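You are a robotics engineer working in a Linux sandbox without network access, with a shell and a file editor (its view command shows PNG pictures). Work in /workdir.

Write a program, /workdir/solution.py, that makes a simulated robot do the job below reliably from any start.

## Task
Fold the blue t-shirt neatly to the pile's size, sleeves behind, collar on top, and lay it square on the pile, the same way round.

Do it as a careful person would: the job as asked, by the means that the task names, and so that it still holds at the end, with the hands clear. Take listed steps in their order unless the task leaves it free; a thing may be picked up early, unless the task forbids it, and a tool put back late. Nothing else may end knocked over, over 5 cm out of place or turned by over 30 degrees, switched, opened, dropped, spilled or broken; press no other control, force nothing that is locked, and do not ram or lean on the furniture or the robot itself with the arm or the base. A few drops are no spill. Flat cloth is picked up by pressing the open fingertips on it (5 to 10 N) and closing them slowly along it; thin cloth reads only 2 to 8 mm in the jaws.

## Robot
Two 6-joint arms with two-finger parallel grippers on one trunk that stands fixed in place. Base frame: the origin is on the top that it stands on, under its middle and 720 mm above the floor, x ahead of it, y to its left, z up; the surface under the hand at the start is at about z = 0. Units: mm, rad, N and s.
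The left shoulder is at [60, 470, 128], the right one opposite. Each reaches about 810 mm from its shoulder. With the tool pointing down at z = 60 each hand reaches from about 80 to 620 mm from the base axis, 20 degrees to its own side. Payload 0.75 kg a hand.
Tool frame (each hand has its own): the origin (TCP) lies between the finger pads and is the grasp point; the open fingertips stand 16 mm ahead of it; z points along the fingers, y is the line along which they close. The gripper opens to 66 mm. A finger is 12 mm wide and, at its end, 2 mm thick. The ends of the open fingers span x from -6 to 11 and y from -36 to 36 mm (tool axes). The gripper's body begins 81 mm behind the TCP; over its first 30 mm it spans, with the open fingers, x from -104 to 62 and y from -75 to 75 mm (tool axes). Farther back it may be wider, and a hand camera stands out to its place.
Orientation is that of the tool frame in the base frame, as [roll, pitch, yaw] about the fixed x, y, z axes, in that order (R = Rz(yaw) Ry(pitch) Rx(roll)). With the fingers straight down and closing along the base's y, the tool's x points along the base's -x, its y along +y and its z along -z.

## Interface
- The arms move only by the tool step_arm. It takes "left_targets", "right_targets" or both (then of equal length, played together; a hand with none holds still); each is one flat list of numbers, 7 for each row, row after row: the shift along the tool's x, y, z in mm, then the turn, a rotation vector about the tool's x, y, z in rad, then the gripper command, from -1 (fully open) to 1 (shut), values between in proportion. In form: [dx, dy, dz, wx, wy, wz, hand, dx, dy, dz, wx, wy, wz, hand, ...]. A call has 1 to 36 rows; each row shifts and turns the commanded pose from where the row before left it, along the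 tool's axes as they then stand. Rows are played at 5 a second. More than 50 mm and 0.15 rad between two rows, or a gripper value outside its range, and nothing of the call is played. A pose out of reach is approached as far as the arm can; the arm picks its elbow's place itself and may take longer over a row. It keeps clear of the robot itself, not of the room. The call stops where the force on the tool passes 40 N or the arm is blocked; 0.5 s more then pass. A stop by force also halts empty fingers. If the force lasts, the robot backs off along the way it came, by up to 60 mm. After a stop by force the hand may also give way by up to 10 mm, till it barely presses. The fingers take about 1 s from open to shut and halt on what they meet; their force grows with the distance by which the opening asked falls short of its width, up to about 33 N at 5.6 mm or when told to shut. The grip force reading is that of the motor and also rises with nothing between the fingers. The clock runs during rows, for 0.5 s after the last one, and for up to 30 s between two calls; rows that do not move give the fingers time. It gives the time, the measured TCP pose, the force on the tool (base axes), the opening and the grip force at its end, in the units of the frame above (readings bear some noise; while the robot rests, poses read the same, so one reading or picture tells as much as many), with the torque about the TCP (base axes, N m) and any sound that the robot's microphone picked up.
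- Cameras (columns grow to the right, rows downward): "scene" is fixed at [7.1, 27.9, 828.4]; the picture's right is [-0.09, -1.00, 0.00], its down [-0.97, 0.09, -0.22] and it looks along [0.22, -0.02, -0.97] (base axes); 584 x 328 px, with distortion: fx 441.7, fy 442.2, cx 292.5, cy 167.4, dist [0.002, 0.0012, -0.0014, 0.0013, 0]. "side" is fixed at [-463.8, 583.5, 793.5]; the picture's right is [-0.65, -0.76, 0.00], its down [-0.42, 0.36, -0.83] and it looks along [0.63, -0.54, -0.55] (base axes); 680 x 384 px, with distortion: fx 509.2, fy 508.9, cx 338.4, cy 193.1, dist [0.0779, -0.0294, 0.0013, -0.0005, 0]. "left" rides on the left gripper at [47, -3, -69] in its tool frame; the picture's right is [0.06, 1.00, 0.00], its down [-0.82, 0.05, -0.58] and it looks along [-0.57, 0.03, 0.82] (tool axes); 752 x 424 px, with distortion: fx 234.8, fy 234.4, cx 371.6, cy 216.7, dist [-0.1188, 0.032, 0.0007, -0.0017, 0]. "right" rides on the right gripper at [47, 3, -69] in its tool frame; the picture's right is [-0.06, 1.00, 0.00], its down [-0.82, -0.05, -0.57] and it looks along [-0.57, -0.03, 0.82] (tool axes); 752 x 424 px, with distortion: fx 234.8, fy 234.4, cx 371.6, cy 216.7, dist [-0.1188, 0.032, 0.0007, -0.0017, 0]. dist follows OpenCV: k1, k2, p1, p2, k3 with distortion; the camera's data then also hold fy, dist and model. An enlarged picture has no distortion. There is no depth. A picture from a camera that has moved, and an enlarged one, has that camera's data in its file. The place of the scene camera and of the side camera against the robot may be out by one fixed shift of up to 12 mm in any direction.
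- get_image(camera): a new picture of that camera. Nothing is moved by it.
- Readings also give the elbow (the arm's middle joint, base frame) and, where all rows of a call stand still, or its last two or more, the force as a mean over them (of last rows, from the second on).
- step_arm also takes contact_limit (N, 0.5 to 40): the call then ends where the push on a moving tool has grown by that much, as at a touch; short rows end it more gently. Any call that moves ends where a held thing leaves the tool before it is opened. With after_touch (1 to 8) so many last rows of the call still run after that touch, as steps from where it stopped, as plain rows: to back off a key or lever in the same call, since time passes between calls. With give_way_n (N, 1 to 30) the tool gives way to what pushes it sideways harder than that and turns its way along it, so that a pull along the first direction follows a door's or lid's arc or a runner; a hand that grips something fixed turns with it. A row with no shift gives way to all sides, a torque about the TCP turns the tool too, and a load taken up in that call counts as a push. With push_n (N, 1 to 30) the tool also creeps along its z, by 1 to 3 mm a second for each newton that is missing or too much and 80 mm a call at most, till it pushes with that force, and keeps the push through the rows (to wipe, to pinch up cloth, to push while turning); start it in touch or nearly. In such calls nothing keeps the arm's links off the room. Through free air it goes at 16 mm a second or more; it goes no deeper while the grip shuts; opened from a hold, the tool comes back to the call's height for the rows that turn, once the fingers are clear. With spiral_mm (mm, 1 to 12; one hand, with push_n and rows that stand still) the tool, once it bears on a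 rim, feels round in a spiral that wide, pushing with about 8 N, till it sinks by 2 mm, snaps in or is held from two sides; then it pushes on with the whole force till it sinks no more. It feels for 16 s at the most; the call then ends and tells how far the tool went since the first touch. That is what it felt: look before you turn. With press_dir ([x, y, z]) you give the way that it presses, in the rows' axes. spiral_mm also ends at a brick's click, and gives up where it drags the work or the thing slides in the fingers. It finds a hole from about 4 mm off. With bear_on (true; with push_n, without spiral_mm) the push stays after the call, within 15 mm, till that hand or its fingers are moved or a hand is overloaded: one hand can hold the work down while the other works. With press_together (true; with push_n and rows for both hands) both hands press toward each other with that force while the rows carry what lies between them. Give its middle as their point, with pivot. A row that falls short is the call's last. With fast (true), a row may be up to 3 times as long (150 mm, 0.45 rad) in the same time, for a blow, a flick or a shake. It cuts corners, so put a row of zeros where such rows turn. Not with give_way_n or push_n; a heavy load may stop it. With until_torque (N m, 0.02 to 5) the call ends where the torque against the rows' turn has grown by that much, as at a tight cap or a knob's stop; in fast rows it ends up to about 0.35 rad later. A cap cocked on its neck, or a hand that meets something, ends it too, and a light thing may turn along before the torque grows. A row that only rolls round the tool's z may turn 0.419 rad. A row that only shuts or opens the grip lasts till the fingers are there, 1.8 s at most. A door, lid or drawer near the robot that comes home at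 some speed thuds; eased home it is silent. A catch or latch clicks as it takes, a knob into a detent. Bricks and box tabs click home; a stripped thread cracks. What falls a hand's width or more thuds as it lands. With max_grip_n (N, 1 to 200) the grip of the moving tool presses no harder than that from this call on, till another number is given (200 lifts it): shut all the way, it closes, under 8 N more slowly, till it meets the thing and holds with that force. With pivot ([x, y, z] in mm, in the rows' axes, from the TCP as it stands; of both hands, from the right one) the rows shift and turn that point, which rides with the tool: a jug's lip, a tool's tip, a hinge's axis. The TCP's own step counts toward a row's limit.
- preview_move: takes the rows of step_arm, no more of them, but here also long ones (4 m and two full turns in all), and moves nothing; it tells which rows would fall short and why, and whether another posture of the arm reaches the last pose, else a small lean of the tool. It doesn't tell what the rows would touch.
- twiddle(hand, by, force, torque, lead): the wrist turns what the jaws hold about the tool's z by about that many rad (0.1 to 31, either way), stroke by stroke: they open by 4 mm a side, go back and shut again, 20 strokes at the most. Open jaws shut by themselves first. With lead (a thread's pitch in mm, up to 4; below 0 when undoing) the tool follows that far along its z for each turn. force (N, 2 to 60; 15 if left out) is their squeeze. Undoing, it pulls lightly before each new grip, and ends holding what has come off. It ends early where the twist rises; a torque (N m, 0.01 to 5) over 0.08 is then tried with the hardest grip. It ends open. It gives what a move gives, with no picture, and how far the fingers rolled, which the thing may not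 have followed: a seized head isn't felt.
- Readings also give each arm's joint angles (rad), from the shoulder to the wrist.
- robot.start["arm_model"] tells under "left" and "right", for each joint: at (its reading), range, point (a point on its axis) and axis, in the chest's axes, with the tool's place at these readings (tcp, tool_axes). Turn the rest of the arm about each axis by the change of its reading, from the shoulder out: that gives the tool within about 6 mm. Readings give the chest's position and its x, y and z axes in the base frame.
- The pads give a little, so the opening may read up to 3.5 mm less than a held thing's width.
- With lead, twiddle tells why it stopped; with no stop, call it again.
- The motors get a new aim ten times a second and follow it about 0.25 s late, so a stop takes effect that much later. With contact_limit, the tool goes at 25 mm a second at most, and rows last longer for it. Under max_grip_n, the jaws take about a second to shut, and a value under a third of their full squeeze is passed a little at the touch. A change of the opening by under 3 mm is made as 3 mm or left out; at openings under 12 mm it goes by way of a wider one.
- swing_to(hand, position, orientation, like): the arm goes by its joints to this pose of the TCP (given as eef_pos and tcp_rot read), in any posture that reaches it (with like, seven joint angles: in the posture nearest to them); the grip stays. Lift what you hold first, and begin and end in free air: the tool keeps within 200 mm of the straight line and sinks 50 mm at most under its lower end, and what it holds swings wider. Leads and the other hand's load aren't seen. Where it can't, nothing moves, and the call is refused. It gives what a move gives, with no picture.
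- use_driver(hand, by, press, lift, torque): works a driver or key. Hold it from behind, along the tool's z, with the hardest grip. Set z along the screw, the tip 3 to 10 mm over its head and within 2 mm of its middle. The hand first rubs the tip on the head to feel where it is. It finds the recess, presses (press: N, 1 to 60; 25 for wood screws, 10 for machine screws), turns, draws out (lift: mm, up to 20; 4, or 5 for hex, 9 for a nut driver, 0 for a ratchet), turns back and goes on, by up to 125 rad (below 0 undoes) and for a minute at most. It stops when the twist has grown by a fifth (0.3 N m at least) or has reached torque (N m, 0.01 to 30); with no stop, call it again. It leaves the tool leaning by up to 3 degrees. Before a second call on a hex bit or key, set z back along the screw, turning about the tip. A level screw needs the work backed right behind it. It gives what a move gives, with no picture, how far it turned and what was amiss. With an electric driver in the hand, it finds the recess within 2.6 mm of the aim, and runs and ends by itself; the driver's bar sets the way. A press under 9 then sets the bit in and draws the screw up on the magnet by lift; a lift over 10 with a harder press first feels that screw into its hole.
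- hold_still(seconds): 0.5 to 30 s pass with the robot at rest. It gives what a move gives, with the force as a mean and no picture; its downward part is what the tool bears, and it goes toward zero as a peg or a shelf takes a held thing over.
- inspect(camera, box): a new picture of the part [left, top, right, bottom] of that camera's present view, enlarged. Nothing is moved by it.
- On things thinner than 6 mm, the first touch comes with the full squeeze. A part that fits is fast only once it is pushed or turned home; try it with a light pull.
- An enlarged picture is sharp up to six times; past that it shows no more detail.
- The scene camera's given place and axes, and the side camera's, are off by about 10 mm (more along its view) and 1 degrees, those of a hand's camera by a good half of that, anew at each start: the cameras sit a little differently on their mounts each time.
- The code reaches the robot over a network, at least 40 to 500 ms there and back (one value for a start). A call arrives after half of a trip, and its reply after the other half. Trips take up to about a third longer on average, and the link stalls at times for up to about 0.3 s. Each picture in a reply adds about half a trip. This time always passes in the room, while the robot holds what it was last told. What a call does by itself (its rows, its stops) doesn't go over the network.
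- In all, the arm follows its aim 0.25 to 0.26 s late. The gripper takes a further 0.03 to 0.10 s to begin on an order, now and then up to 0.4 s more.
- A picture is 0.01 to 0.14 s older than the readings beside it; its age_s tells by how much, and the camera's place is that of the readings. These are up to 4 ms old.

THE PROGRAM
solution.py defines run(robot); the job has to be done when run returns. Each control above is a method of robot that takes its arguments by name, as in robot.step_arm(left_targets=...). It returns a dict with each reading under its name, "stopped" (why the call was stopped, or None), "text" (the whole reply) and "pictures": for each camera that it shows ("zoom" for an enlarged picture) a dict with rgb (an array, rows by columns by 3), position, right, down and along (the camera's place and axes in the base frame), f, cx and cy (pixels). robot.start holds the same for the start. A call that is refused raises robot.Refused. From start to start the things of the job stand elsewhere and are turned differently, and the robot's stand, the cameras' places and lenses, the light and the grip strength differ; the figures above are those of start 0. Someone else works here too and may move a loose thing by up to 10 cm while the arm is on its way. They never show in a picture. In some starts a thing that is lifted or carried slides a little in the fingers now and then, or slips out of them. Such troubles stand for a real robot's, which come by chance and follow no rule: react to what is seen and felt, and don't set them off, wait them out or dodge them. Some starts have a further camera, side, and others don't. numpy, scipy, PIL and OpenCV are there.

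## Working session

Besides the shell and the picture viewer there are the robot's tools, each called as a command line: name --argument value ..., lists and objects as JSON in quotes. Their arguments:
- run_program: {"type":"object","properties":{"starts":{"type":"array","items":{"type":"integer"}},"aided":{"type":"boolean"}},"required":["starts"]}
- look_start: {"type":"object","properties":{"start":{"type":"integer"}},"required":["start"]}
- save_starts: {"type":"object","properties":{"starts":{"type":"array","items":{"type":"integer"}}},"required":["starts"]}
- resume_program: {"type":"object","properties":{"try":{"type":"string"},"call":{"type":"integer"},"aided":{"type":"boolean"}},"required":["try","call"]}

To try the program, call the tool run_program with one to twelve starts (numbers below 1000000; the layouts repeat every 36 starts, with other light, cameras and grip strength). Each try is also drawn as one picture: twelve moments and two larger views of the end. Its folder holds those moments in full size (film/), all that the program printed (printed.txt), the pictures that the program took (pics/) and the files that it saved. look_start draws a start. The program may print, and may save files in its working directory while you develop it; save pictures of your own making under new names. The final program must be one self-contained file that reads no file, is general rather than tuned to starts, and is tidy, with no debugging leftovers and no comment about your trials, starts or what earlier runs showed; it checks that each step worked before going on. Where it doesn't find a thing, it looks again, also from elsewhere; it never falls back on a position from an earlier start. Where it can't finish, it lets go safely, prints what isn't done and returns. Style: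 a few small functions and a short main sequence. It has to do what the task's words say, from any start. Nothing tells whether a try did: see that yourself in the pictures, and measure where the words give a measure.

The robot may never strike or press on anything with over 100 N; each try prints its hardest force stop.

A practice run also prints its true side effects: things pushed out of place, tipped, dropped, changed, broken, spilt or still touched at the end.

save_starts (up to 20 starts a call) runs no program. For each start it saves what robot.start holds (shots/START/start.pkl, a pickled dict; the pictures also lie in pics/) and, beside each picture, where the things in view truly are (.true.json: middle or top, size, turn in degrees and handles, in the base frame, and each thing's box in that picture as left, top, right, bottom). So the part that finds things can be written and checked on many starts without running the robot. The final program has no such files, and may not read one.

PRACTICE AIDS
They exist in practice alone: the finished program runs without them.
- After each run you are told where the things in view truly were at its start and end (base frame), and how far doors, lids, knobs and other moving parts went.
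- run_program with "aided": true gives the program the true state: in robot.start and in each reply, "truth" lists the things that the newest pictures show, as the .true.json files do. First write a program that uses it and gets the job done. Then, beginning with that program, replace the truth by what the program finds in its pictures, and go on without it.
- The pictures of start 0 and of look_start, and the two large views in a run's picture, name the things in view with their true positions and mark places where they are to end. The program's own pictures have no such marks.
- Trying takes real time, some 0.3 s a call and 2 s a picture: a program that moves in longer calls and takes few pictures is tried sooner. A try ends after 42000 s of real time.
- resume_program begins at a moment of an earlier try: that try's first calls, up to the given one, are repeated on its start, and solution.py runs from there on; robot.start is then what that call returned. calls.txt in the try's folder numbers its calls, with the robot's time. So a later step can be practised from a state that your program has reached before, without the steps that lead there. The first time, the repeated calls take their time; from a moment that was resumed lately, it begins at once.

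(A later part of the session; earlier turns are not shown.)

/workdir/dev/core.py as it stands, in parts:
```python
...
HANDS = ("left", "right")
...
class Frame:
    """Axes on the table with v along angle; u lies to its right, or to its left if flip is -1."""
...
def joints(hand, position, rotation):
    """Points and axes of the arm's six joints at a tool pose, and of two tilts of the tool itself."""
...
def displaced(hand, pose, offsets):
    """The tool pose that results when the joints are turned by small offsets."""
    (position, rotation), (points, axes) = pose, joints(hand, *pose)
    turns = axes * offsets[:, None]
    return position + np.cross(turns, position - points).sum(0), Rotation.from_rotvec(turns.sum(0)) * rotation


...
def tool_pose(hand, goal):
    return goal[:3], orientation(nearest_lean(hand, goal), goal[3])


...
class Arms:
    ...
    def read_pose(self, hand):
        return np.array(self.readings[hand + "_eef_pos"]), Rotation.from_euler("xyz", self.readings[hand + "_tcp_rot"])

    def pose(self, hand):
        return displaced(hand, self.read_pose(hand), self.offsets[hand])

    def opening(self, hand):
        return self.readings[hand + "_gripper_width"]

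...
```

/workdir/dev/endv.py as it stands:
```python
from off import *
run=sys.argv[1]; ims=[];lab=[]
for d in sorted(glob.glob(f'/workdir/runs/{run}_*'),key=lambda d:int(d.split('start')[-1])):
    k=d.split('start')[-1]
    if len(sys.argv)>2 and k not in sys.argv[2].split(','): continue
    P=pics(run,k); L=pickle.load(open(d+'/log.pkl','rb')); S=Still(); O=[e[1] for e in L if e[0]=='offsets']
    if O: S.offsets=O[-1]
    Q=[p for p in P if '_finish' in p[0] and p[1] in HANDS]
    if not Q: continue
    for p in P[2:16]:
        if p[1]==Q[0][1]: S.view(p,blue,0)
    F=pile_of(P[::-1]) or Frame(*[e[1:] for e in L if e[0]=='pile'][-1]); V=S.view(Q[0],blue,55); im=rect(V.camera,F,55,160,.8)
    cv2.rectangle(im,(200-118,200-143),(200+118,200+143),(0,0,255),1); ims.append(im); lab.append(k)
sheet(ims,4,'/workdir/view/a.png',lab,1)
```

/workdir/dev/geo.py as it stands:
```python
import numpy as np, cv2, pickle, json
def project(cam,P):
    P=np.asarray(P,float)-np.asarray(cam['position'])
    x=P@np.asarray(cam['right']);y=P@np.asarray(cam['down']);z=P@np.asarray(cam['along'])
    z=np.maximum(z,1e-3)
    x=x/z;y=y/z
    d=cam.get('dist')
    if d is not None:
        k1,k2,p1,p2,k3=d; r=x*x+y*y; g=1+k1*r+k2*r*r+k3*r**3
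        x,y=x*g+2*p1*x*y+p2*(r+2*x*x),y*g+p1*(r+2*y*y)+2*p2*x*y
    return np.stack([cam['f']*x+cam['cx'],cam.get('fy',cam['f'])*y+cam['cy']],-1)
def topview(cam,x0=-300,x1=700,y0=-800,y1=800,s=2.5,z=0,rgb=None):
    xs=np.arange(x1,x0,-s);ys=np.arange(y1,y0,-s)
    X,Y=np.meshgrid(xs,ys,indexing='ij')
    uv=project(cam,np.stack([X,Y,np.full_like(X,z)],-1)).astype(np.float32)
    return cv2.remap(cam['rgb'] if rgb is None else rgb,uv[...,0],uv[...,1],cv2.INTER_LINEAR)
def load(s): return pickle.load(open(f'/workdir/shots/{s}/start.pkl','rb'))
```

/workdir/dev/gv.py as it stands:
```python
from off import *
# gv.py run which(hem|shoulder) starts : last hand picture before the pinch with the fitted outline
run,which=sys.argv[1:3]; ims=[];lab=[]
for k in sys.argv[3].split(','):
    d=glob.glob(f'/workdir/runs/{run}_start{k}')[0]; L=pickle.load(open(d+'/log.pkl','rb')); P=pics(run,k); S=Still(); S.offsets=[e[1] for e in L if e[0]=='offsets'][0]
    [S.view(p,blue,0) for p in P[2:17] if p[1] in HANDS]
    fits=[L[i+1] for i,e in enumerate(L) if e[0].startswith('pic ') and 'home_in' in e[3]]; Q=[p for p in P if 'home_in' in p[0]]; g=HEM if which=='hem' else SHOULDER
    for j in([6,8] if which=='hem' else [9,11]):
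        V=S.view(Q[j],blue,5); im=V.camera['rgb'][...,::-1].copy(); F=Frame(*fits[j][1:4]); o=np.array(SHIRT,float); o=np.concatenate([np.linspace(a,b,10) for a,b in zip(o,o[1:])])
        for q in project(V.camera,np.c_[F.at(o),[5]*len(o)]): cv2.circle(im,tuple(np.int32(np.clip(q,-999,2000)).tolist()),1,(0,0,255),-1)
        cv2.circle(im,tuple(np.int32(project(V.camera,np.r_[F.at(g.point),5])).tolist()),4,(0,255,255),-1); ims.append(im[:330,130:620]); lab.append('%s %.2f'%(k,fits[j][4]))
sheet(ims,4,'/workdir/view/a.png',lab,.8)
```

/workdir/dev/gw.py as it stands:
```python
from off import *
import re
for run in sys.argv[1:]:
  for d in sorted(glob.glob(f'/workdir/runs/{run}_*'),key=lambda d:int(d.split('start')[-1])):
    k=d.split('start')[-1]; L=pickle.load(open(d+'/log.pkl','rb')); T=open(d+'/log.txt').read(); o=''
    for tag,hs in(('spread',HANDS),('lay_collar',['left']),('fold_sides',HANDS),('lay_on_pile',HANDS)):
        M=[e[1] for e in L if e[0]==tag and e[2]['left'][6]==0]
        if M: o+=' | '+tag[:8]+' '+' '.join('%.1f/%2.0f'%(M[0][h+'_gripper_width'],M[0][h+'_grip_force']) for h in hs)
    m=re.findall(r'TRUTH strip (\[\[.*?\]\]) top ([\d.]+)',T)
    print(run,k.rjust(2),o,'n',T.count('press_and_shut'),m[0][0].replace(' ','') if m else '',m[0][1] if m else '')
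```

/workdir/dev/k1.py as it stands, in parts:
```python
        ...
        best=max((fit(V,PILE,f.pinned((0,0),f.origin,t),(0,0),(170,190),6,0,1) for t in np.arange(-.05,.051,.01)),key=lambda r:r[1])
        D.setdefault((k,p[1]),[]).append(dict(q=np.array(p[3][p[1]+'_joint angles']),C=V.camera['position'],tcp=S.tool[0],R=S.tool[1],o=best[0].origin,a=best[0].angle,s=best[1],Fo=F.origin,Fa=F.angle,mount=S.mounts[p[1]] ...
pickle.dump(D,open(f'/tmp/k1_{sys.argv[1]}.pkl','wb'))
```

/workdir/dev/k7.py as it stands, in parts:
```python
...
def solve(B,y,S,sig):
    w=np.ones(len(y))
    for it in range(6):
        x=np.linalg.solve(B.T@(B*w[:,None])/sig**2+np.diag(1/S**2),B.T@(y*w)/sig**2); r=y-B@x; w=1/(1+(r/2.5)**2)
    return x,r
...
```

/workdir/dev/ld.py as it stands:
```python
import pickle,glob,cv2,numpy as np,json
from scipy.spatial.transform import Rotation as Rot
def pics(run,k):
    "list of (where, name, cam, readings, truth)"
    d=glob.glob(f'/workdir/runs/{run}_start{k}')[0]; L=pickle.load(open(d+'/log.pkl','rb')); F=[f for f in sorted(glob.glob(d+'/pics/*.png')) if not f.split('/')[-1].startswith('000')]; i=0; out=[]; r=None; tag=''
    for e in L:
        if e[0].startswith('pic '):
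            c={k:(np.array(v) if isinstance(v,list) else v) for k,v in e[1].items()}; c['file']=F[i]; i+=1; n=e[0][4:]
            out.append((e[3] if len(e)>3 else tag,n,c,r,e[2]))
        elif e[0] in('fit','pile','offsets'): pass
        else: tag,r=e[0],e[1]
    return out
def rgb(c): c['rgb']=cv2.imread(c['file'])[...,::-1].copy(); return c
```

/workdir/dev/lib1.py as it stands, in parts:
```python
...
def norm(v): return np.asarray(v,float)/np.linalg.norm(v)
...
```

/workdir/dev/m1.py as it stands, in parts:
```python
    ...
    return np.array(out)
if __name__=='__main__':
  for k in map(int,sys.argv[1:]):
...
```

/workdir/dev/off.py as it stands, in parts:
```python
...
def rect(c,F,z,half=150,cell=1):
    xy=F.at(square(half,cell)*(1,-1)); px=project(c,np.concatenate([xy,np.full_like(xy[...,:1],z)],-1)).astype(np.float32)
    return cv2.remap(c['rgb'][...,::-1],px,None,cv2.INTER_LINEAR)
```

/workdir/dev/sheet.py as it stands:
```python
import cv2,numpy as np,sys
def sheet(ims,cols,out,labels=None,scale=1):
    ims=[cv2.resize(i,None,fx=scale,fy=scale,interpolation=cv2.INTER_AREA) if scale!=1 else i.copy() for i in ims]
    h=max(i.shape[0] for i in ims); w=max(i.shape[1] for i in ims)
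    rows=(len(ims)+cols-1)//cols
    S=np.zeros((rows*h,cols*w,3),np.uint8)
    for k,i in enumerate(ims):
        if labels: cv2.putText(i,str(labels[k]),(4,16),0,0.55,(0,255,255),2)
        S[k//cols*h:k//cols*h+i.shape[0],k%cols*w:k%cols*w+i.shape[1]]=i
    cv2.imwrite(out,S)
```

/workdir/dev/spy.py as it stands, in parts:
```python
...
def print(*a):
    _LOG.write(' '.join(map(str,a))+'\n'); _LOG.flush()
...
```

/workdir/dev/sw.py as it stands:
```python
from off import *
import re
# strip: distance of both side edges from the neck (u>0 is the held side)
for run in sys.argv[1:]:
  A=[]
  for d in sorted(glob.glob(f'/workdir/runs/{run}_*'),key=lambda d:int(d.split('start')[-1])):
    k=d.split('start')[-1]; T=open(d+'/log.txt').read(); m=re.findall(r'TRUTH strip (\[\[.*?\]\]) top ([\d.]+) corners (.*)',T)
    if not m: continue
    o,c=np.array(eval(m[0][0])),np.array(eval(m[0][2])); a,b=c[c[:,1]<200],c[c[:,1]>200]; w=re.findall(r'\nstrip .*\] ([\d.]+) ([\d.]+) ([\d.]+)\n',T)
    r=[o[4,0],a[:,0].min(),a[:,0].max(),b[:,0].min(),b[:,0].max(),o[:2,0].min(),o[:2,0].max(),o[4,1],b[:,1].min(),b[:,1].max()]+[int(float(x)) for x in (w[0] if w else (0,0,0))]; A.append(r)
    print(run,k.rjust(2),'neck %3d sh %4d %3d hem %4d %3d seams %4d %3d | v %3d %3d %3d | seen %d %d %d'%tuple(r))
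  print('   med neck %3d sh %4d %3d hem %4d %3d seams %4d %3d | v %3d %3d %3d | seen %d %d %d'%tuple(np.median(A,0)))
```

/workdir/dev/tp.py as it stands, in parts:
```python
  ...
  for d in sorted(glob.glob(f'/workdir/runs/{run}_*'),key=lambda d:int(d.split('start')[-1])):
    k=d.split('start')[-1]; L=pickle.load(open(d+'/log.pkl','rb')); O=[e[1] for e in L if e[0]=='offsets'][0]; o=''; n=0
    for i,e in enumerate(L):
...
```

```bash
cd /workdir/dev; python3 fl.py 022; python3 gw.py 022; python3 sw.py 022; grep -H TRIAL ../runs/022_*/log.txt | grep -v VARIANT| sed 's/.*start//; s/.log.txt: *TRIAL//' | sort -k2,3; python3 endv.py 022
```

```text
022  0  | far  w 5.6 gf 23 dl 0.32 hem  -24  -20  -47 sh  -94 fold  -88 | near w 6.0 gf 29 dl 0.00 hem   58   45   40 sh   93 fold   73
022  2  | far  w 6.4 gf 27 dl 0.32 hem  -29  -18  -55 sh  -82 fold  -83 | near w 5.9 gf 29 dl 0.22 hem   50   35   30 sh  110 fold   84
022  3  | far  w 6.1 gf 25 dl 0.80 hem  -38  -16  -37 sh  -96 fold  -85 | near w 6.5 gf 24 dl 0.10 hem   46   45   56 sh  101 fold   85
022  7  | far  w 5.6 gf 28 dl 0.33 hem  -53    6  -11 sh  -79 fold  -76 | near w 5.5 gf 27 dl 0.29 hem   66   61   72 sh  128 fold   86
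022  9  | far  w 5.9 gf 23 dl 0.18 hem  -39  -45  -43 sh -100 fold  -79 | near w 4.6 gf 33 dl 0.17 hem   16   58   95 sh  111 fold   84
022 13  | far  w 6.5 gf 17 dl 0.26 hem  -64  -49  -58 sh  -93 fold  -87 | near w 6.1 gf 19 dl 0.13 hem   51   66   72 sh  107 fold   91
022 16  | far  w 4.9 gf 23 dl 0.87 hem  -21  -49  -67 sh -111 fold  -70 | near w 4.3 gf 30 dl 0.13 hem   88  102   98 sh   85 fold   96
022 19  | far  w 7.0 gf 12 dl 0.94 hem  -48  -28  -46 sh  -97 fold  -93 | near w 6.3 gf 17 dl 0.15 hem   36   41   62 sh   97 fold   88
022 20  | far  w 3.8 gf 16 dl 0.22 hem  -12   -7  -20 sh -168 fold  -73 | near w 3.4 gf 27 dl -0.06 hem  -18   26   17 sh   19 fold   87
022 21  | far  w 6.9 gf 27 dl 0.98 hem  -37  -48  -36 sh  -96 fold  -91 | near w 7.6 gf 24 dl 0.09 hem   56   23   46 sh   96 fold   77
022 26  | far  w 6.8 gf 18 dl 0.15 hem  -37  -58  -51 sh -127 fold  -82 | near w 6.2 gf 21 dl 0.15 hem   12   49   63 sh   94 fold   77
022 29  | far  w 5.9 gf 14 dl 0.15 hem  -27  -50  -63 sh -101 fold  -86 | near w 5.9 gf 19 dl 0.17 hem   69   60   64 sh  107 fold   74
022  0  | spread 3.2/33 3.6/27 | lay_coll 3.0/33 | fold_sid 3.0/33 2.8/33 | lay_on_p 5.6/23 6.0/29 n 6 [[-23,426,2],[44,428,2],[-41,91,8],[75,100,1],[12,1,2]] 24.0
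022  2  | spread 2.5/31 3.6/30 | lay_coll 3.1/34 | fold_sid 2.8/33 3.4/26 | lay_on_p 6.4/27 5.9/29 n 6 [[-34,437,2],[46,432,2],[-28,83,16],[53,118,1],[-8,12,2]] 25.0
022  3  | spread 3.2/33 3.6/24 | lay_coll 3.2/33 | fold_sid 2.9/33 2.9/29 | lay_on_p 6.1/25 6.5/24 n 6 [[-36,432,2],[41,432,2],[-54,90,13],[66,100,1],[-6,7,2]] 23.0
022  7  | spread 3.4/32 3.5/33 | lay_coll 3.1/33 | fold_sid 3.2/33 3.1/32 | lay_on_p 5.6/28 5.5/27 n 6 [[-52,442,2],[52,434,2],[-53,91,9],[67,112,1],[3,15,2]] 27.0
022  9  | spread 3.4/32 3.4/27 | lay_coll 2.9/33 | fold_sid 2.7/33 3.1/32 | lay_on_p 4.6/33 5.9/23 n 4 [[41,417,2],[-14,411,2],[56,85,1],[-15,84,10],[9,0,2]] 27.0
022 13  | spread 3.2/22 3.8/22 | lay_coll 3.4/22 | fold_sid 3.4/22 3.1/22 | lay_on_p 6.5/17 6.1/19 n 10 [[-49,428,2],[52,428,2],[-18,85,16],[47,96,1],[-4,2,2]] 24.0
022 16  | spread 3.4/27 3.6/33 | lay_coll 3.2/32 | fold_sid 3.2/32 3.0/30 | lay_on_p 4.9/23 4.3/30 n 6 [[-36,432,2],[54,429,2],[-18,93,13],[62,107,1],[3,8,2]] 28.0
022 19  | spread 3.4/24 3.6/24 | lay_coll 3.6/24 | fold_sid 3.4/24 3.1/23 | lay_on_p 7.0/12 6.3/17 n 9 [[-51,422,2],[31,429,3],[-49,86,12],[39,103,1],[6,1,2]] 26.0
022 20  | spread 2.0/16 3.8/16 | lay_coll 2.3/15 | fold_sid 2.3/15 3.2/17 | lay_on_p 3.4/27 3.8/16 n 14 [[19,400,2],[26,375,2],[49,174,2],[41,55,1],[-44,28,5]] 47.0
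022 21  | spread 3.3/34 3.6/26 | lay_coll 3.0/33 | fold_sid 3.0/33 3.3/28 | lay_on_p 6.9/27 7.6/24 n 6 [[-31,429,2],[39,429,2],[-16,82,15],[72,101,1],[10,6,2]] 22.0
022 26  | spread 3.6/26 3.5/26 | lay_coll 3.2/16 | fold_sid 3.2/16 3.5/16 | lay_on_p 6.2/21 6.8/18 n 7 [[35,422,2],[-15,418,1],[58,102,1],[-48,79,14],[3,4,2]] 25.0
022 29  | spread 2.3/21 3.5/17 | lay_coll 2.3/22 | fold_sid 2.3/22 3.5/22 | lay_on_p 5.9/19 5.9/14 n 9 [[31,428,2],[-64,427,2],[58,104,1],[-38,92,8],[-3,14,2]] 24.0
022  0 neck  12 sh  -73 100 hem  -86  99 seams  -23  44 | v   1 427 431 | seen 180 174 194
022  2 neck  -8 sh  -73  92 hem  -95  95 seams  -34  46 | v  12 430 436 | seen 184 175 192
022  3 neck  -6 sh  -81  93 hem  -95  93 seams  -36  41 | v   7 429 431 | seen 177 179 187
022  7 neck   3 sh  -77  93 hem  -98 103 seams  -52  52 | v  15 424 441 | seen 181 173 201
022  9 neck   9 sh  -67  97 hem  -76 101 seams  -14  41 | v   0 416 420 | seen 185 183 182
022 13 neck  -4 sh  -88  90 hem -105  98 seams  -49  52 | v   2 426 429 | seen 191 187 202
022 16 neck   3 sh  -77  85 hem  -93 100 seams  -36  54 | v   8 431 432 | seen 179 123 197
022 19 neck   6 sh  -88  83 hem -106  89 seams  -51  31 | v   1 425 427 | seen 182 191 193
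022 20 neck -44 sh  -42  94 hem  -64  82 seams   19  26 | v  28 419 435 | seen 165 178 147
022 21 neck  10 sh  -70  95 hem  -95  87 seams  -31  39 | v   6 428 433 | seen 191 181 197
022 26 neck   3 sh  -81  80 hem  -79  97 seams  -15  35 | v   4 422 425 | seen 183 174 177
022 29 neck  -3 sh  -74  77 hem -110  90 seams  -64  31 | v  14 423 424 | seen 169 183 193
   med neck   3 sh  -75  92 hem  -95  96 seams  -35  41 | v   6 425 431 | seen 181 178 193
0 44 12 [4.8, 3.6] [(4.4, 29.6), (3.6, 25.3)]
16 44 12 [5.5, 3.0] [(5.3, 30.6), (3.0, 33.1)]
19 44 12 [6.1, 5.8] [(6.0, 15.7), (5.4, 16.4)]
2 44 12 [5.6, 4.2] [(5.6, 25.7), (4.2, 30.9)]
21 44 12 [8.2, 6.6] [(7.6, 25.8), (6.3, 23.7)]
13 64 12 [6.7, 8.3] [(6.5, 14.8), (7.9, 15.0)]
19 64 12 [8.0, 7.5] [(7.3, 17.2), (6.8, 14.1)]
21 64 12 [7.3, 5.6] [(6.6, 28.2), (5.3, 27.3)]
3 64 12 [6.8, 6.5] [(6.5, 23.3), (6.5, 28.1)]
7 64 12 [6.7, 6.4] [(6.4, 23.2), (6.3, 24.9)]
0 64 6 [6.0, 6.2] [(6.0, 23.0), (6.2, 25.9)]
13 64 6 [7.2, 6.1] [(7.0, 17.3), (5.9, 17.8)]
16 64 6 [7.0, 7.2] [(6.6, 23.0), (7.0, 24.2)]
2 64 6 [6.7, 6.2] [(6.4, 27.5), (6.2, 29.2)]
3 64 6 [6.5, 6.8] [(6.5, 22.8), (6.5, 23.8)]
7 64 6 [5.5, 5.7] [(5.5, 31.2), (5.6, 30.5)]
```

View /workdir/view/a.png

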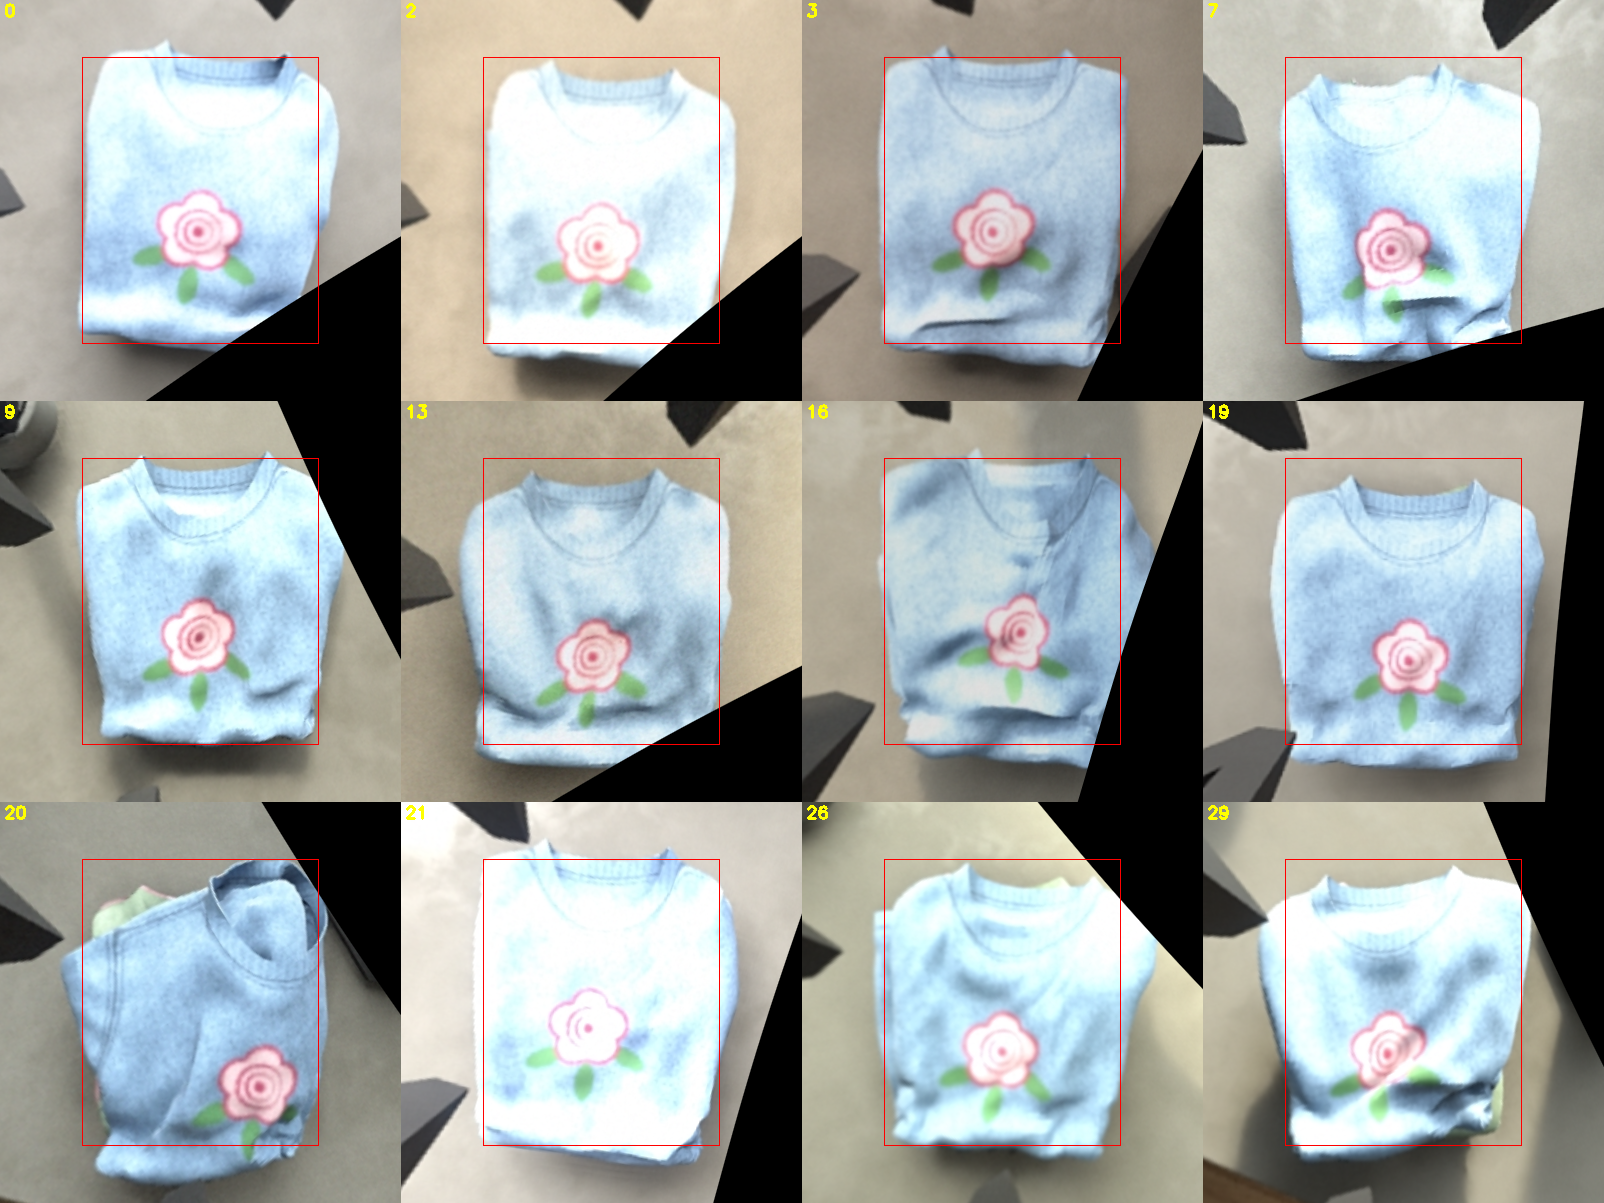

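```bash
cd /workdir/dev; grep -n -E "press_and_shut|FIT|TRUTH" -A1 ../runs/022_start20/log.txt | grep -vE "^--|home_in|vs truth|PILE|pinch wall" | sed -n '12,75p' | cut -c1-150; python3 gv.py 022 shoulder 20,29,26,9; cp ../view/a.png ../view/b.png;  python3 - <<'E'
from off import *
ims=[];lab=[]
for stage in range(3):
  for k in ['20','26','9','29']:
    P=[p for p in pics('022',k) if p[1]=='scene' and '_tell' in p[0]]; p=P[stage]; t=[t for t in p[4] if 'blue' in t['name']][0]
    F=Frame(t['centre'][:2],0); ims.append(rect(rgb(p[2]),F,8,290,1.6)); lab.append(k)
sheet(ims,4,'/workdir/view/a.png',lab,1)
E
```

```text
67:    FIT 0.78 moved [ 2. -2.] turn 0
74:45 take.pinch.press_and_shut wall 127 clock 63.1 
75-    l cmd [215.  99.  19.] off [-4.1 -3.5 -5.7] rot [-0.9 -0.5 -0.4] tilt 14 cross -0 F [-4.7, 2.8, 17.4] w 2.5 gf 5
77:46 take.pinch.press_and_shut wall 29 clock 64.5 
78-    l cmd [215.  99.   7.] off [-4.  -3.4  5.6] rot [-0.9 -0.5 -0.4] tilt 14 cross -0 F [-7.3, 12.5, 17.5] w 2.0 gf 16
90:  TRUTH spread [[177, 430, 2], [-126, 360, 8], [-179, 256, 49], [207, 222, 155], [45, 189, 2]] top 173.0 corners [[179, 431], [-126, 360], [-171, 2
93:    FIT 0.97 moved [24.6 11.5] turn 8
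96:    FIT 0.96 moved [-0. -0.] turn 3
99:    FIT 0.84 moved [0. 0.] turn 0
104:60 take.pinch.press_and_shut wall 123 clock 91.2 
105-    l cmd [314. -58.  22.] off [ 3.4 -2.  -4.5] rot [-0.9 -0.6  0.1] tilt 13 cross -2 F [0.3, 0.3, 9.2] w 2.5 gf 5
106:61 take.pinch.press_and_shut wall 20 clock 92.5 
107-    l cmd [314. -58.  11.] off [ 3.4 -2.   5.6] rot [-1.  -0.5  0.2] tilt 13 cross -2 F [-3.9, 7.0, 9.8] w 2.2 gf 17
114:65 take.pinch.press_and_shut wall 110 clock 103.3 
115-    l cmd [316. -61.  22.] off [ 1.  -2.3 -4.7] rot [-1.4 -0.6  0. ] tilt 13 cross -2 F [-3.2, 6.7, 11.2] w 3.4 gf 6
116:66 take.pinch.press_and_shut wall 26 clock 104.6 
117-    l cmd [316. -61.  11.] off [ 1.1 -2.2  5.5] rot [-1.4 -0.7  0. ] tilt 13 cross -2 F [-5.9, 10.8, 10.6] w 2.9 gf 17
126:  TRUTH collar [[69, 387, 75], [16, 331, 2], [-156, 157, 2], [201, 112, 11], [-30, 47, 19]] top 134.0 corners [[217, 99], [84, 398], [-156, 157], 
131:    FIT 0.84 moved [34.4 33.8] turn 3
134:    FIT 0.82 moved [7.9 2.4] turn 3
137:    FIT 0.80 moved [ 4. -0.] turn 0
142:80 take.pinch.press_and_shut wall 98 clock 131.4 
143-    r cmd [ 387. -100.   16.] off [ 1.6  2.7 -0.7] rot [ 0.7 -0.5 -0.1] tilt 9 cross -3 F [-0.4, 0.0, 9.7] w 5.2 gf 2
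144:81 take.pinch.press_and_shut wall 19 clock 132.7 
145-    r cmd [ 387. -100.   10.] off [1.9 2.7 5.9] rot [ 0.7 -0.5 -0. ] tilt 9 cross -3 F [-0.9, 0.0, 7.9] w 3.4 gf 16
159:  TRUTH strip [[19, 400, 2], [26, 375, 2], [49, 174, 2], [41, 55, 1], [-44, 28, 5]] top 47.0 corners [[82, 419], [-64, 435], [-42, 3], [94, 28]]
160-87 measure_strip.find_end.middle_across.look_down wall 1 clock 147.7 
181:  TRUTH fold [[-12, -173, 2], [-18, -148, 2], [-39, 54, 2], [-30, 172, 1], [55, 199, 5]] top 47.0 corners [[-76, -192], [70, -209], [54, 224], [-8
182-101 check_pile.look_at_pile wall 1 clock 163.3 
184:    FIT 0.70 moved [0. 0.] turn 0
197:107 lay_on_pile.pinch.press_and_shut wall 152 clock 179.0 
198-    l cmd [243. -33.  23.] off [ 1.2 -1.5 -4. ] rot [-1.4 -1.  -0.1] tilt 26 cross 3 F [0.9, -1.4, 12.5] w 4.0 gf 27
200:108 lay_on_pile.pinch.press_and_shut wall 28 clock 180.3 
201-    r cmd [346. -51.   4.] off [4.1 0.  5.6] rot [ 0.5 -0.1 -0.5] tilt 39 cross 1 F [-10.0, -10.8, 11.3] w 3.4 gf 17
208:112 lay_on_pile.pinch.press_and_shut wall 93 clock 188.5 
209-    r cmd [349. -49.  11.] off [ 4.9  0.4 -1.4] rot [ 0.8  0.  -0.7] tilt 39 cross 1 F [4.7, 1.8, 15.4] w 3.6 gf 27
216:116 lay_on_pile.pinch.press_and_shut wall 129 clock 199.7 
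217-    r cmd [352. -51.  11.] off [ 6.5  0.8 -1. ] rot [ 0.9 -0.2 -0.5] tilt 39 cross 0 F [-11.0, -12.8, 15.5] w 4.3 gf 9
218:117 lay_on_pile.pinch.press_and_shut wall 26 clock 201.0 
219-    r cmd [352. -51.   4.] off [6.5 0.8 5.5] rot [ 1.2 -0.1 -0.3] tilt 39 cross 0 F [-2.9, -4.0, 15.5] w 3.8 gf 17
223:  TRUTH hang [[-7, 116, 110], [26, 121, 83], [11, 131, 123], [-62, 144, 97], [57, 215, 38]] top 283.0 corners [[-69, 123], [84, 92], [87, 211], [-
224-121 lay_on_pile wall 14 clock 208.8 
252:  TRUTH end [[-20, 26, 47], [17, 55, 45], [0, 19, 56], [-70, 45, 43], [53, 124, 58]] top 92.0 corners [[-73, -123], [87, -102], [72, 123], [-115, 
253-132 _finish.look_at_pile wall 1 clock 225.8 
255:  TRUTH end [[-20, 26, 47], [17, 55, 45], [0, 19, 56], [-70, 45, 43], [53, 124, 58]] top 92.0 corners [[-73, -123], [87, -102], [72, 123], [-115, 
256-134 _finish.park wall 1 clock 228.1 
262:WARN lay_on_pile/hands:-23 lay_on_pile.pinch/hands:-18 lay_on_pile.pinch.press_and_shut/hands:-18 lay_on_pile/basel:-39
263-total wall 2231
```

View /workdir/view/a.png

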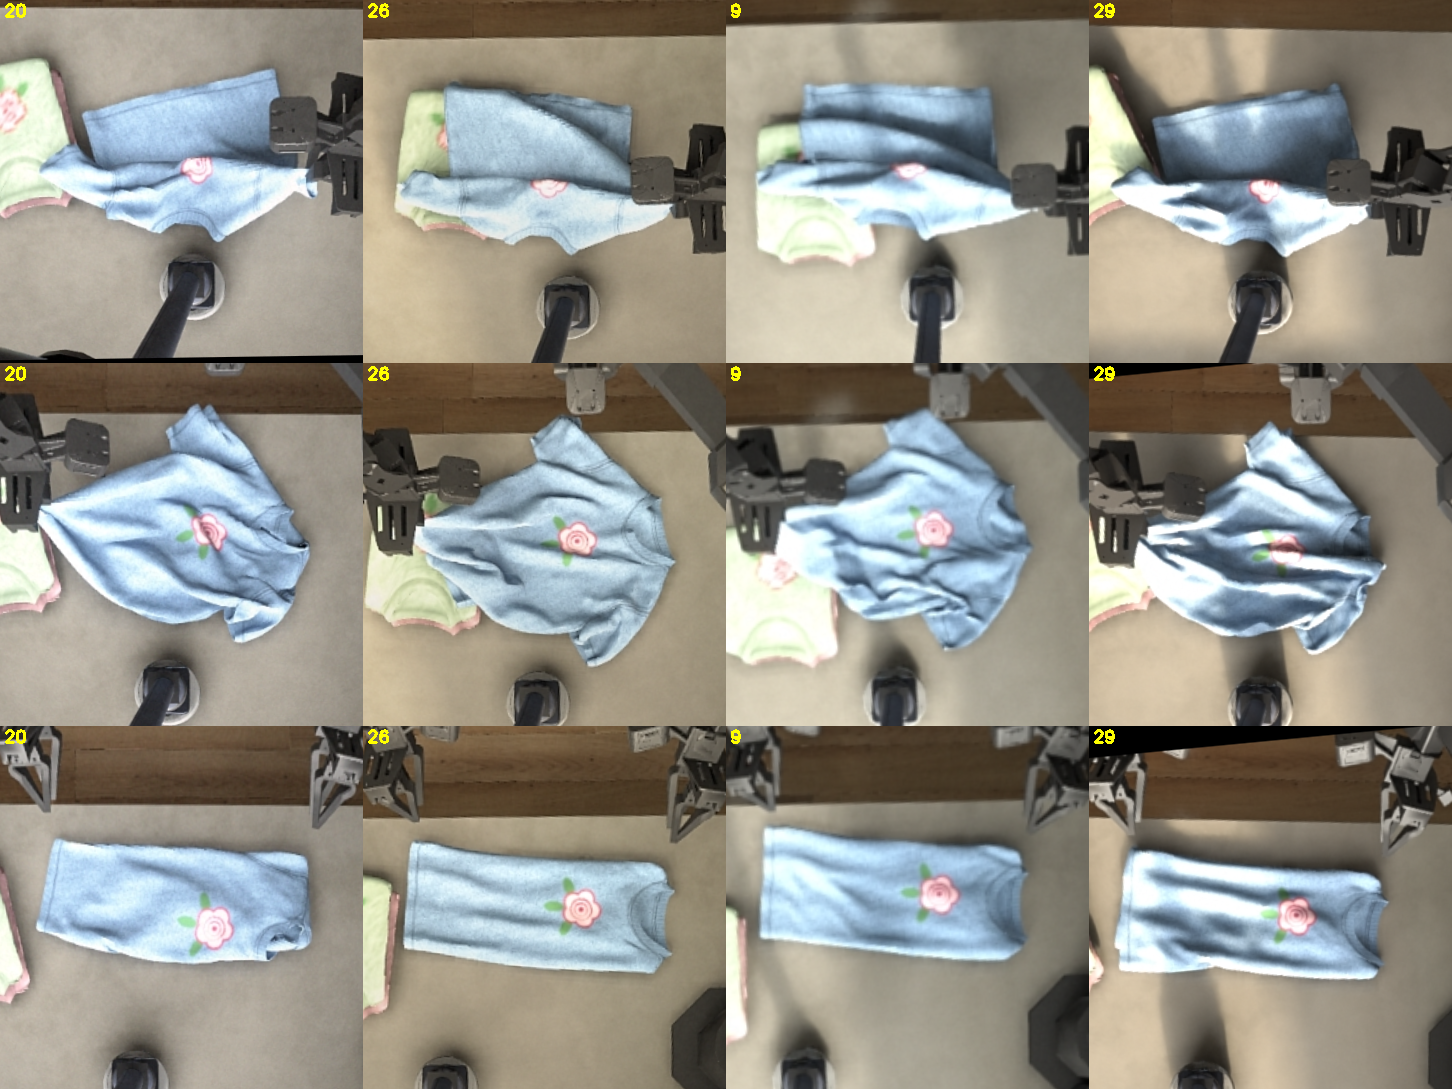

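View /workdir/view/b.png

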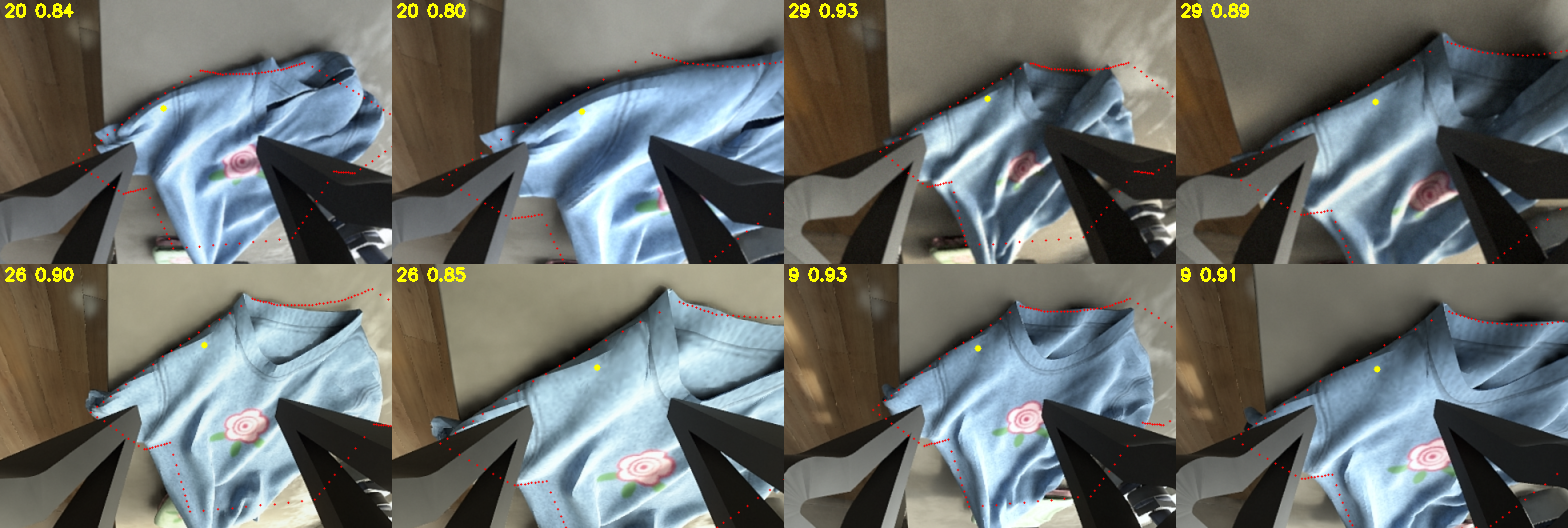

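```bash
cd /workdir/dev; cat > sl.py <<'E'
from off import *
import re
A=[]
for run in sys.argv[1:]:
  for d in sorted(glob.glob(f'/workdir/runs/{run}_*'),key=lambda d:int(d.split('start')[-1])):
    k=d.split('start')[-1]; L=pickle.load(open(d+'/log.pkl','rb')); T=open(d+'/log.txt').read(); O=[e[1] for e in L if e[0]=='offsets'][0]
    def tips(r):
        Q=[displaced(h,(np.array(r[h+'_eef_pos']),Rotation.from_euler('xyz',r[h+'_tcp_rot'])),O[h]) for h in HANDS]; return [p+R.apply([0,0,8]) for p,R in Q]
    M=[e for e in L if e[0]=='lay_on_pile']; pre=[e for e in L if e[0].endswith('press_and_shut')][-1]
    if len(M)<4: continue
    D=lambda e:np.linalg.norm(np.subtract(*tips(e[1]))); d0=D(pre); dz=[np.subtract(*tips(e[1]))[2] for e in M[1:]]
    c=np.array(eval(re.findall(r'TRUTH end .* corners (.*)',T)[0])); top=c[c[:,1]>0]; w=[float(x) for x in re.findall(r'\nstrip .*\] ([\d.]+) ([\d.]+) ([\d.]+)\n',T)[0]]
    ws=[M[1][1][h+'_gripper_width'] for h in HANDS]
    print(run,k.rjust(2),'w',min(ws),'d0 %.0f'%d0,'more',np.round([D(e)-d0 for e in M[1:]]).astype(int),'dz',np.round(dz).astype(int),'strip',int(w[0]),int(w[1]),'sh',np.ptp(top[:,0]))
E
python3 sl.py 020 021 022 | awk '$4>=3.9'
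```

```text
020  1 w 4.2 d0 110 more [-1 -1  2  3  5  2 -1] dz [ -5   6  -6 -13  13  -5   3] strip 172 177 sh 201
020  2 w 5.0 d0 111 more [1 2 0 0 2 2 3] dz [  5   9   4  -2 -23  18   6] strip 193 188 sh 201
020 12 w 4.2 d0 112 more [-4 -2 -1  1  2  4  3] dz [  6   1  -4 -12   3   3   6] strip 176 187 sh 206
020 17 w 4.0 d0 111 more [8 4 8 4 0 4 1] dz [ 5 -4  8 -2  8 -6  3] strip 176 182 sh 185
020 28 w 4.0 d0 114 more [-2 -1 -4 -3 -1  0 -4] dz [-5 -2 -1  0 -2 -1 -6] strip 190 184 sh 200
021  1 w 4.4 d0 78 more [-1  0  2  2  3  1 -1] dz [ 0  4  2 -4  0 -5  4] strip 173 173 sh 176
021  4 w 4.8 d0 77 more [4 4 3 6 4 5 1] dz [ 8 12  8 -8 -5  1 -2] strip 179 168 sh 196
021 12 w 4.7 d0 78 more [-4 -2  1  2  3  7  4] dz [  9   6 -10 -12   6   4   5] strip 169 173 sh 191
021 17 w 4.3 d0 99 more [ 0 -3  2  0 -3 -6 -6] dz [  5 -13   7  10  -5   3   5] strip 186 178 sh 178
022  0 w 5.6 d0 105 more [5 5 4 4 4 3 3] dz [ 18  20   3 -20   1  19   2] strip 180 174 sh 187
022  2 w 5.9 d0 104 more [9 8 5 4 4 7 5] dz [ 10  14   4 -22   5  17   3] strip 184 175 sh 192
022  3 w 6.1 d0 105 more [1 2 3 5 6 7 5] dz [  8  12 -15  -2   5   2   7] strip 177 179 sh 197
022  7 w 5.5 d0 103 more [9 8 5 8 2 3 2] dz [ 7 13  6 -1 -8 -1  6] strip 181 173 sh 207
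022  9 w 4.6 d0 106 more [ 3  3  3  1  2  3 -2] dz [ -2 -12   0  -3  -3   0  -2] strip 185 183 sh 211
022 13 w 6.1 d0 105 more [6 3 4 7 6 6 3] dz [-1 12  1 -6 -4 -1  2] strip 191 187 sh 200
022 16 w 4.3 d0 98 more [14 13 14 10 10 10 10] dz [20 19 -9  2  2  5  1] strip 179 123 sh 196
022 19 w 6.3 d0 104 more [ 0 -2  4  7  8  6  5] dz [  0   1 -22  10   5   5   5] strip 182 191 sh 194
022 21 w 6.9 d0 104 more [-1 -1  2  4  8  7  7] dz [11  7 -2 -3  4  6  6] strip 191 181 sh 192
022 26 w 6.2 d0 108 more [ 7  6  3  0  0  2 -5] dz [-3 -6  0  0 -8  0 -1] strip 183 174 sh 221
022 29 w 5.9 d0 109 more [-4 -2  3  1 -2 -3 -1] dz [ 12  14 -15  -2  -1  -7 -11] strip 169 183 sh 208
```

```bash
cd /workdir/dev; cat > fr.py <<'E'
from off import *
def jac(h,pose):
    P,A=joints(h,*pose); return np.c_[np.cross(A,pose[0]-P),A][:6].T
def twist(a,b): return np.r_[b[0]-a[0],(b[1]*a[1].inv()).as_rotvec()]
def data(runs):
  D=[]
  for run in runs:
    for d in sorted(glob.glob(f'/workdir/runs/{run}_*'),key=lambda d:int(d.split('start')[-1])):
      k=d.split('start')[-1]; L=pickle.load(open(d+'/log.pkl','rb')); O=[e[1] for e in L if e[0]=='offsets'][0]
      M=[e for e in L if e[0]=='lay_on_pile'][-7:]
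      for h in HANDS:
        for i,(a,b) in enumerate(zip(M,M[1:])):
            c=displaced(h,tool_pose(h,b[2][h]),-O[h]); c0=displaced(h,tool_pose(h,b[2][h]+(a[2][h]-b[2][h])*.3),-O[h]); r=b[1]; m=(np.array(r[h+'_eef_pos']),Rotation.from_euler('xyz',r[h+'_tcp_rot'])); J=jac(h,c)
            s=lambda t:np.linalg.solve(J,t); sel=[0,1,3,4,5,6]
            D.append((k,h,i,np.degrees(s(twist(c,m))),np.degrees(s(twist(c0,c))),np.degrees(np.subtract(r[h+'_joint angles'],a[1][h+'_joint angles']))[sel],m[0]-c[0],np.array(r[h+'_joint angles'])[sel]))
  return D
if __name__=='__main__':
  for e in data(['022']):
    if e[0] in('0','29','21'): print(e[0],e[1][0],e[2],'lag',e[3],'dq',e[5].round(),'off',e[6].round(),'q',e[7][1:3])
E
python3 fr.py
```

```text
0 l 0 lag [-0.5 -1.   2.4  0.1 -1.7  0.8] dq [0. 1. 0. 0. 2. 0.] off [-4. -2. -2.] q [0.8 0.6]
0 l 1 lag [-0.4 -0.6  1.9  0.3 -1.7  0.7] dq [ 1.  0.  0. -3.  2.  2.] off [-2. -2. -3.] q [0.8 0.6]
0 l 2 lag [-0.5  1.3  1.   0.2 -0.9  0.6] dq [  6.  -6.  19.  -2. -10.   2.] off [ -3.  -4. -22.] q [0.7 0.9]
0 l 3 lag [-0.4  1.9 -0.2  1.1 -0.2 -0.6] dq [ 10.  -3.  20.  -4. -19.   7.] off [ -2.  -2. -20.] q [0.6 1.3]
0 l 4 lag [-0.3  0.5 -0.7  2.9  0.  -2.4] dq [  7.   1.   5. -12.  -9.  14.] off [-0. -3. -1.] q [0.6 1.4]
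0 l 5 lag [ 0.2  0.3 -0.7  4.4 -0.2 -3.7] dq [  2.   3.   2. -11.  -5.  12.] off [ 5. -2.  2.] q [0.7 1.4]
0 r 0 lag [-0.5  0.8  2.7  0.7 -2.1 -1.8] dq [ 0.  0.  4.  0. -3. -3.] off [  3.  -1. -19.] q [0.2 1.4]
0 r 1 lag [-0.7  1.3  2.4  0.6 -2.  -1.9] dq [ 0. -3.  4.  0. -0.  0.] off [  5.  -1. -21.] q [0.2 1.4]
0 r 2 lag [-0.7  1.3  2.1  0.5 -2.1 -1.6] dq [  1. -12.  20.   0.  -8.  -4.] off [  4.  -2. -18.] q [-0.   1.8]
0 r 3 lag [-0.6  2.4  1.3  1.  -2.3 -2.4] dq [  2. -12.  32.   4. -16. -12.] off [  4.  -0. -16.] q [-0.3  2.3]
0 r 4 lag [-0.4  2.9  1.4  2.2 -3.3 -3.2] dq [ 2. -6. 16.  5. -9. -7.] off [  3.   1. -14.] q [-0.4  2.6]
0 r 5 lag [-0.8  3.2  0.9  2.6 -3.2 -4.3] dq [ 0. -2.  4.  2. -2. -3.] off [  6.   2. -11.] q [-0.4  2.7]
21 l 0 lag [-0.9  1.2 -0.1 -2.1 -0.7  3.3] dq [ -1.   0.   1. -28.   4.  33.] off [ -7.  -7. -13.] q [1.  0.5]
21 l 1 lag [-0.9  1.7  0.   0.3 -0.6  0.9] dq [ -1.   0.   0. -11.   4.  14.] off [ -7.  -8. -23.] q [1.  0.5]
21 l 2 lag [-0.9  2.3 -0.2  0.7 -0.6  0.5] dq [ -1.  -3.   0. -26.  23.  39.] off [ -6.  -8. -29.] q [1.  0.5]
21 l 3 lag [-0.7  2.1 -0.2  1.  -0.6 -0.1] dq [ 3. -6. 14. -9. 19. 15.] off [ -4.  -4. -24.] q [0.9 0.8]
21 l 4 lag [-0.4  2.  -0.4  0.7 -0.2  0. ] dq [  4.  -8.  24.  10. -13. -14.] off [ -2.  -1. -20.] q [0.7 1.2]
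21 l 5 lag [ 0.1  1.7 -0.6  0.6 -0.7  0.1] dq [ 1. -2.  6.  4. -4. -5.] off [  4.  -1. -15.] q [0.7 1.3]
21 r 0 lag [-1.2 -0.3  3.   1.1 -2.  -2.2] dq [-0.  0.  4.  1. -3. -2.] off [ -0.  -4. -14.] q [-0.4  2. ]
21 r 1 lag [-1.3  0.2  2.9  1.3 -2.3 -2.5] dq [ 0. -1.  1.  0.  0.  0.] off [  2.  -4. -15.] q [-0.4  2. ]
21 r 2 lag [-2.   0.3  2.7  2.1 -1.5 -3.2] dq [  5. -10.  12.  -0.  -5.   3.] off [  1.  -4. -13.] q [-0.6  2.2]
21 r 3 lag [-1.5  0.4  2.4  2.3 -2.6 -3.1] dq [ 29. -11.  24.  -9. -25.  24.] off [  1.  -2. -12.] q [-0.8  2.7]
21 r 4 lag [-1.6  0.7  2.7  0.5 -4.8 -1.2] dq [ 27.   2.  10. -27. -18.  44.] off [  3.  -2. -12.] q [-0.7  2.8]
21 r 5 lag [-0.6  1.3  2.5 -4.5 -4.8  4.8] dq [ 12.   4.   1. -24.  -3.  33.] off [  4.  -1. -11.] q [-0.7  2.9]
29 l 0 lag [-3.  -0.5  2.3  2.2 -0.6 -3.8] dq [-2. -2.  5.  0. -3. -0.] off [ -2.   1. -10.] q [-0.9  2.3]
29 l 1 lag [-2.7 -0.9  2.4  2.1 -1.1 -3.3] dq [-10.  -2.   1.   5.  -3. -10.] off [-2.  1. -9.] q [-1.   2.3]
29 l 2 lag [-1.4 -1.2  2.5  1.2 -2.  -1.5] dq [-46.  -4.   7.  28.  -8. -48.] off [ -1.   1. -10.] q [-1.   2.4]
29 l 3 lag [ 0.2 -0.1  1.9 -1.2 -1.5  1.8] dq [-47.  17.  11.  30.  -9. -63.] off [-2. -0. -8.] q [-0.7  2.6]
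29 l 4 lag [ 0.3  1.3  1.8 -2.8 -1.3  3.3] dq [ -6.  19.   0.  12. -10. -22.] off [ -3.  -2. -10.] q [-0.4  2.6]
29 l 5 lag [ 0.3  1.1  2.  -3.  -1.   3. ] dq [ 1.  4. -1.  3. -3. -3.] off [ -6.  -2. -10.] q [-0.3  2.6]
29 r 0 lag [ 0.5  1.6  1.  -1.1 -0.9 -0.2] dq [-0. -0.  5.  1. -3. -3.] off [ -1.   5. -25.] q [0.6 0.9]
29 r 1 lag [ 0.4  0.1  1.6 -0.7 -1.1 -0.6] dq [-1.  1. -6. -0.  4.  1.] off [ -1.   2. -12.] q [0.6 0.8]
29 r 2 lag [ 0.2  0.4  0.8 -1.  -0.2 -0.2] dq [ -5.  11. -10.   4.  -1.  -6.] off [  0.   0. -12.] q [0.8 0.6]
29 r 3 lag [ 0.2  1.  -0.3 -1.   0.3  0.2] dq [ -3.  13.  -2.  12. -22. -25.] off [ -2.   0. -12.] q [1.1 0.6]
29 r 4 lag [ 0.2  1.7 -1.6 -2.1  0.2  1.6] dq [ -1.   9.  -2.  21. -15. -29.] off [ -3.   2. -12.] q [1.2 0.5]
29 r 5 lag [ 0.5  1.3 -1.7 -2.1 -0.4  1.8] dq [-0.  0.  0. -6. -2.  4.] off [-4.  4. -5.] q [1.2 0.5]
```

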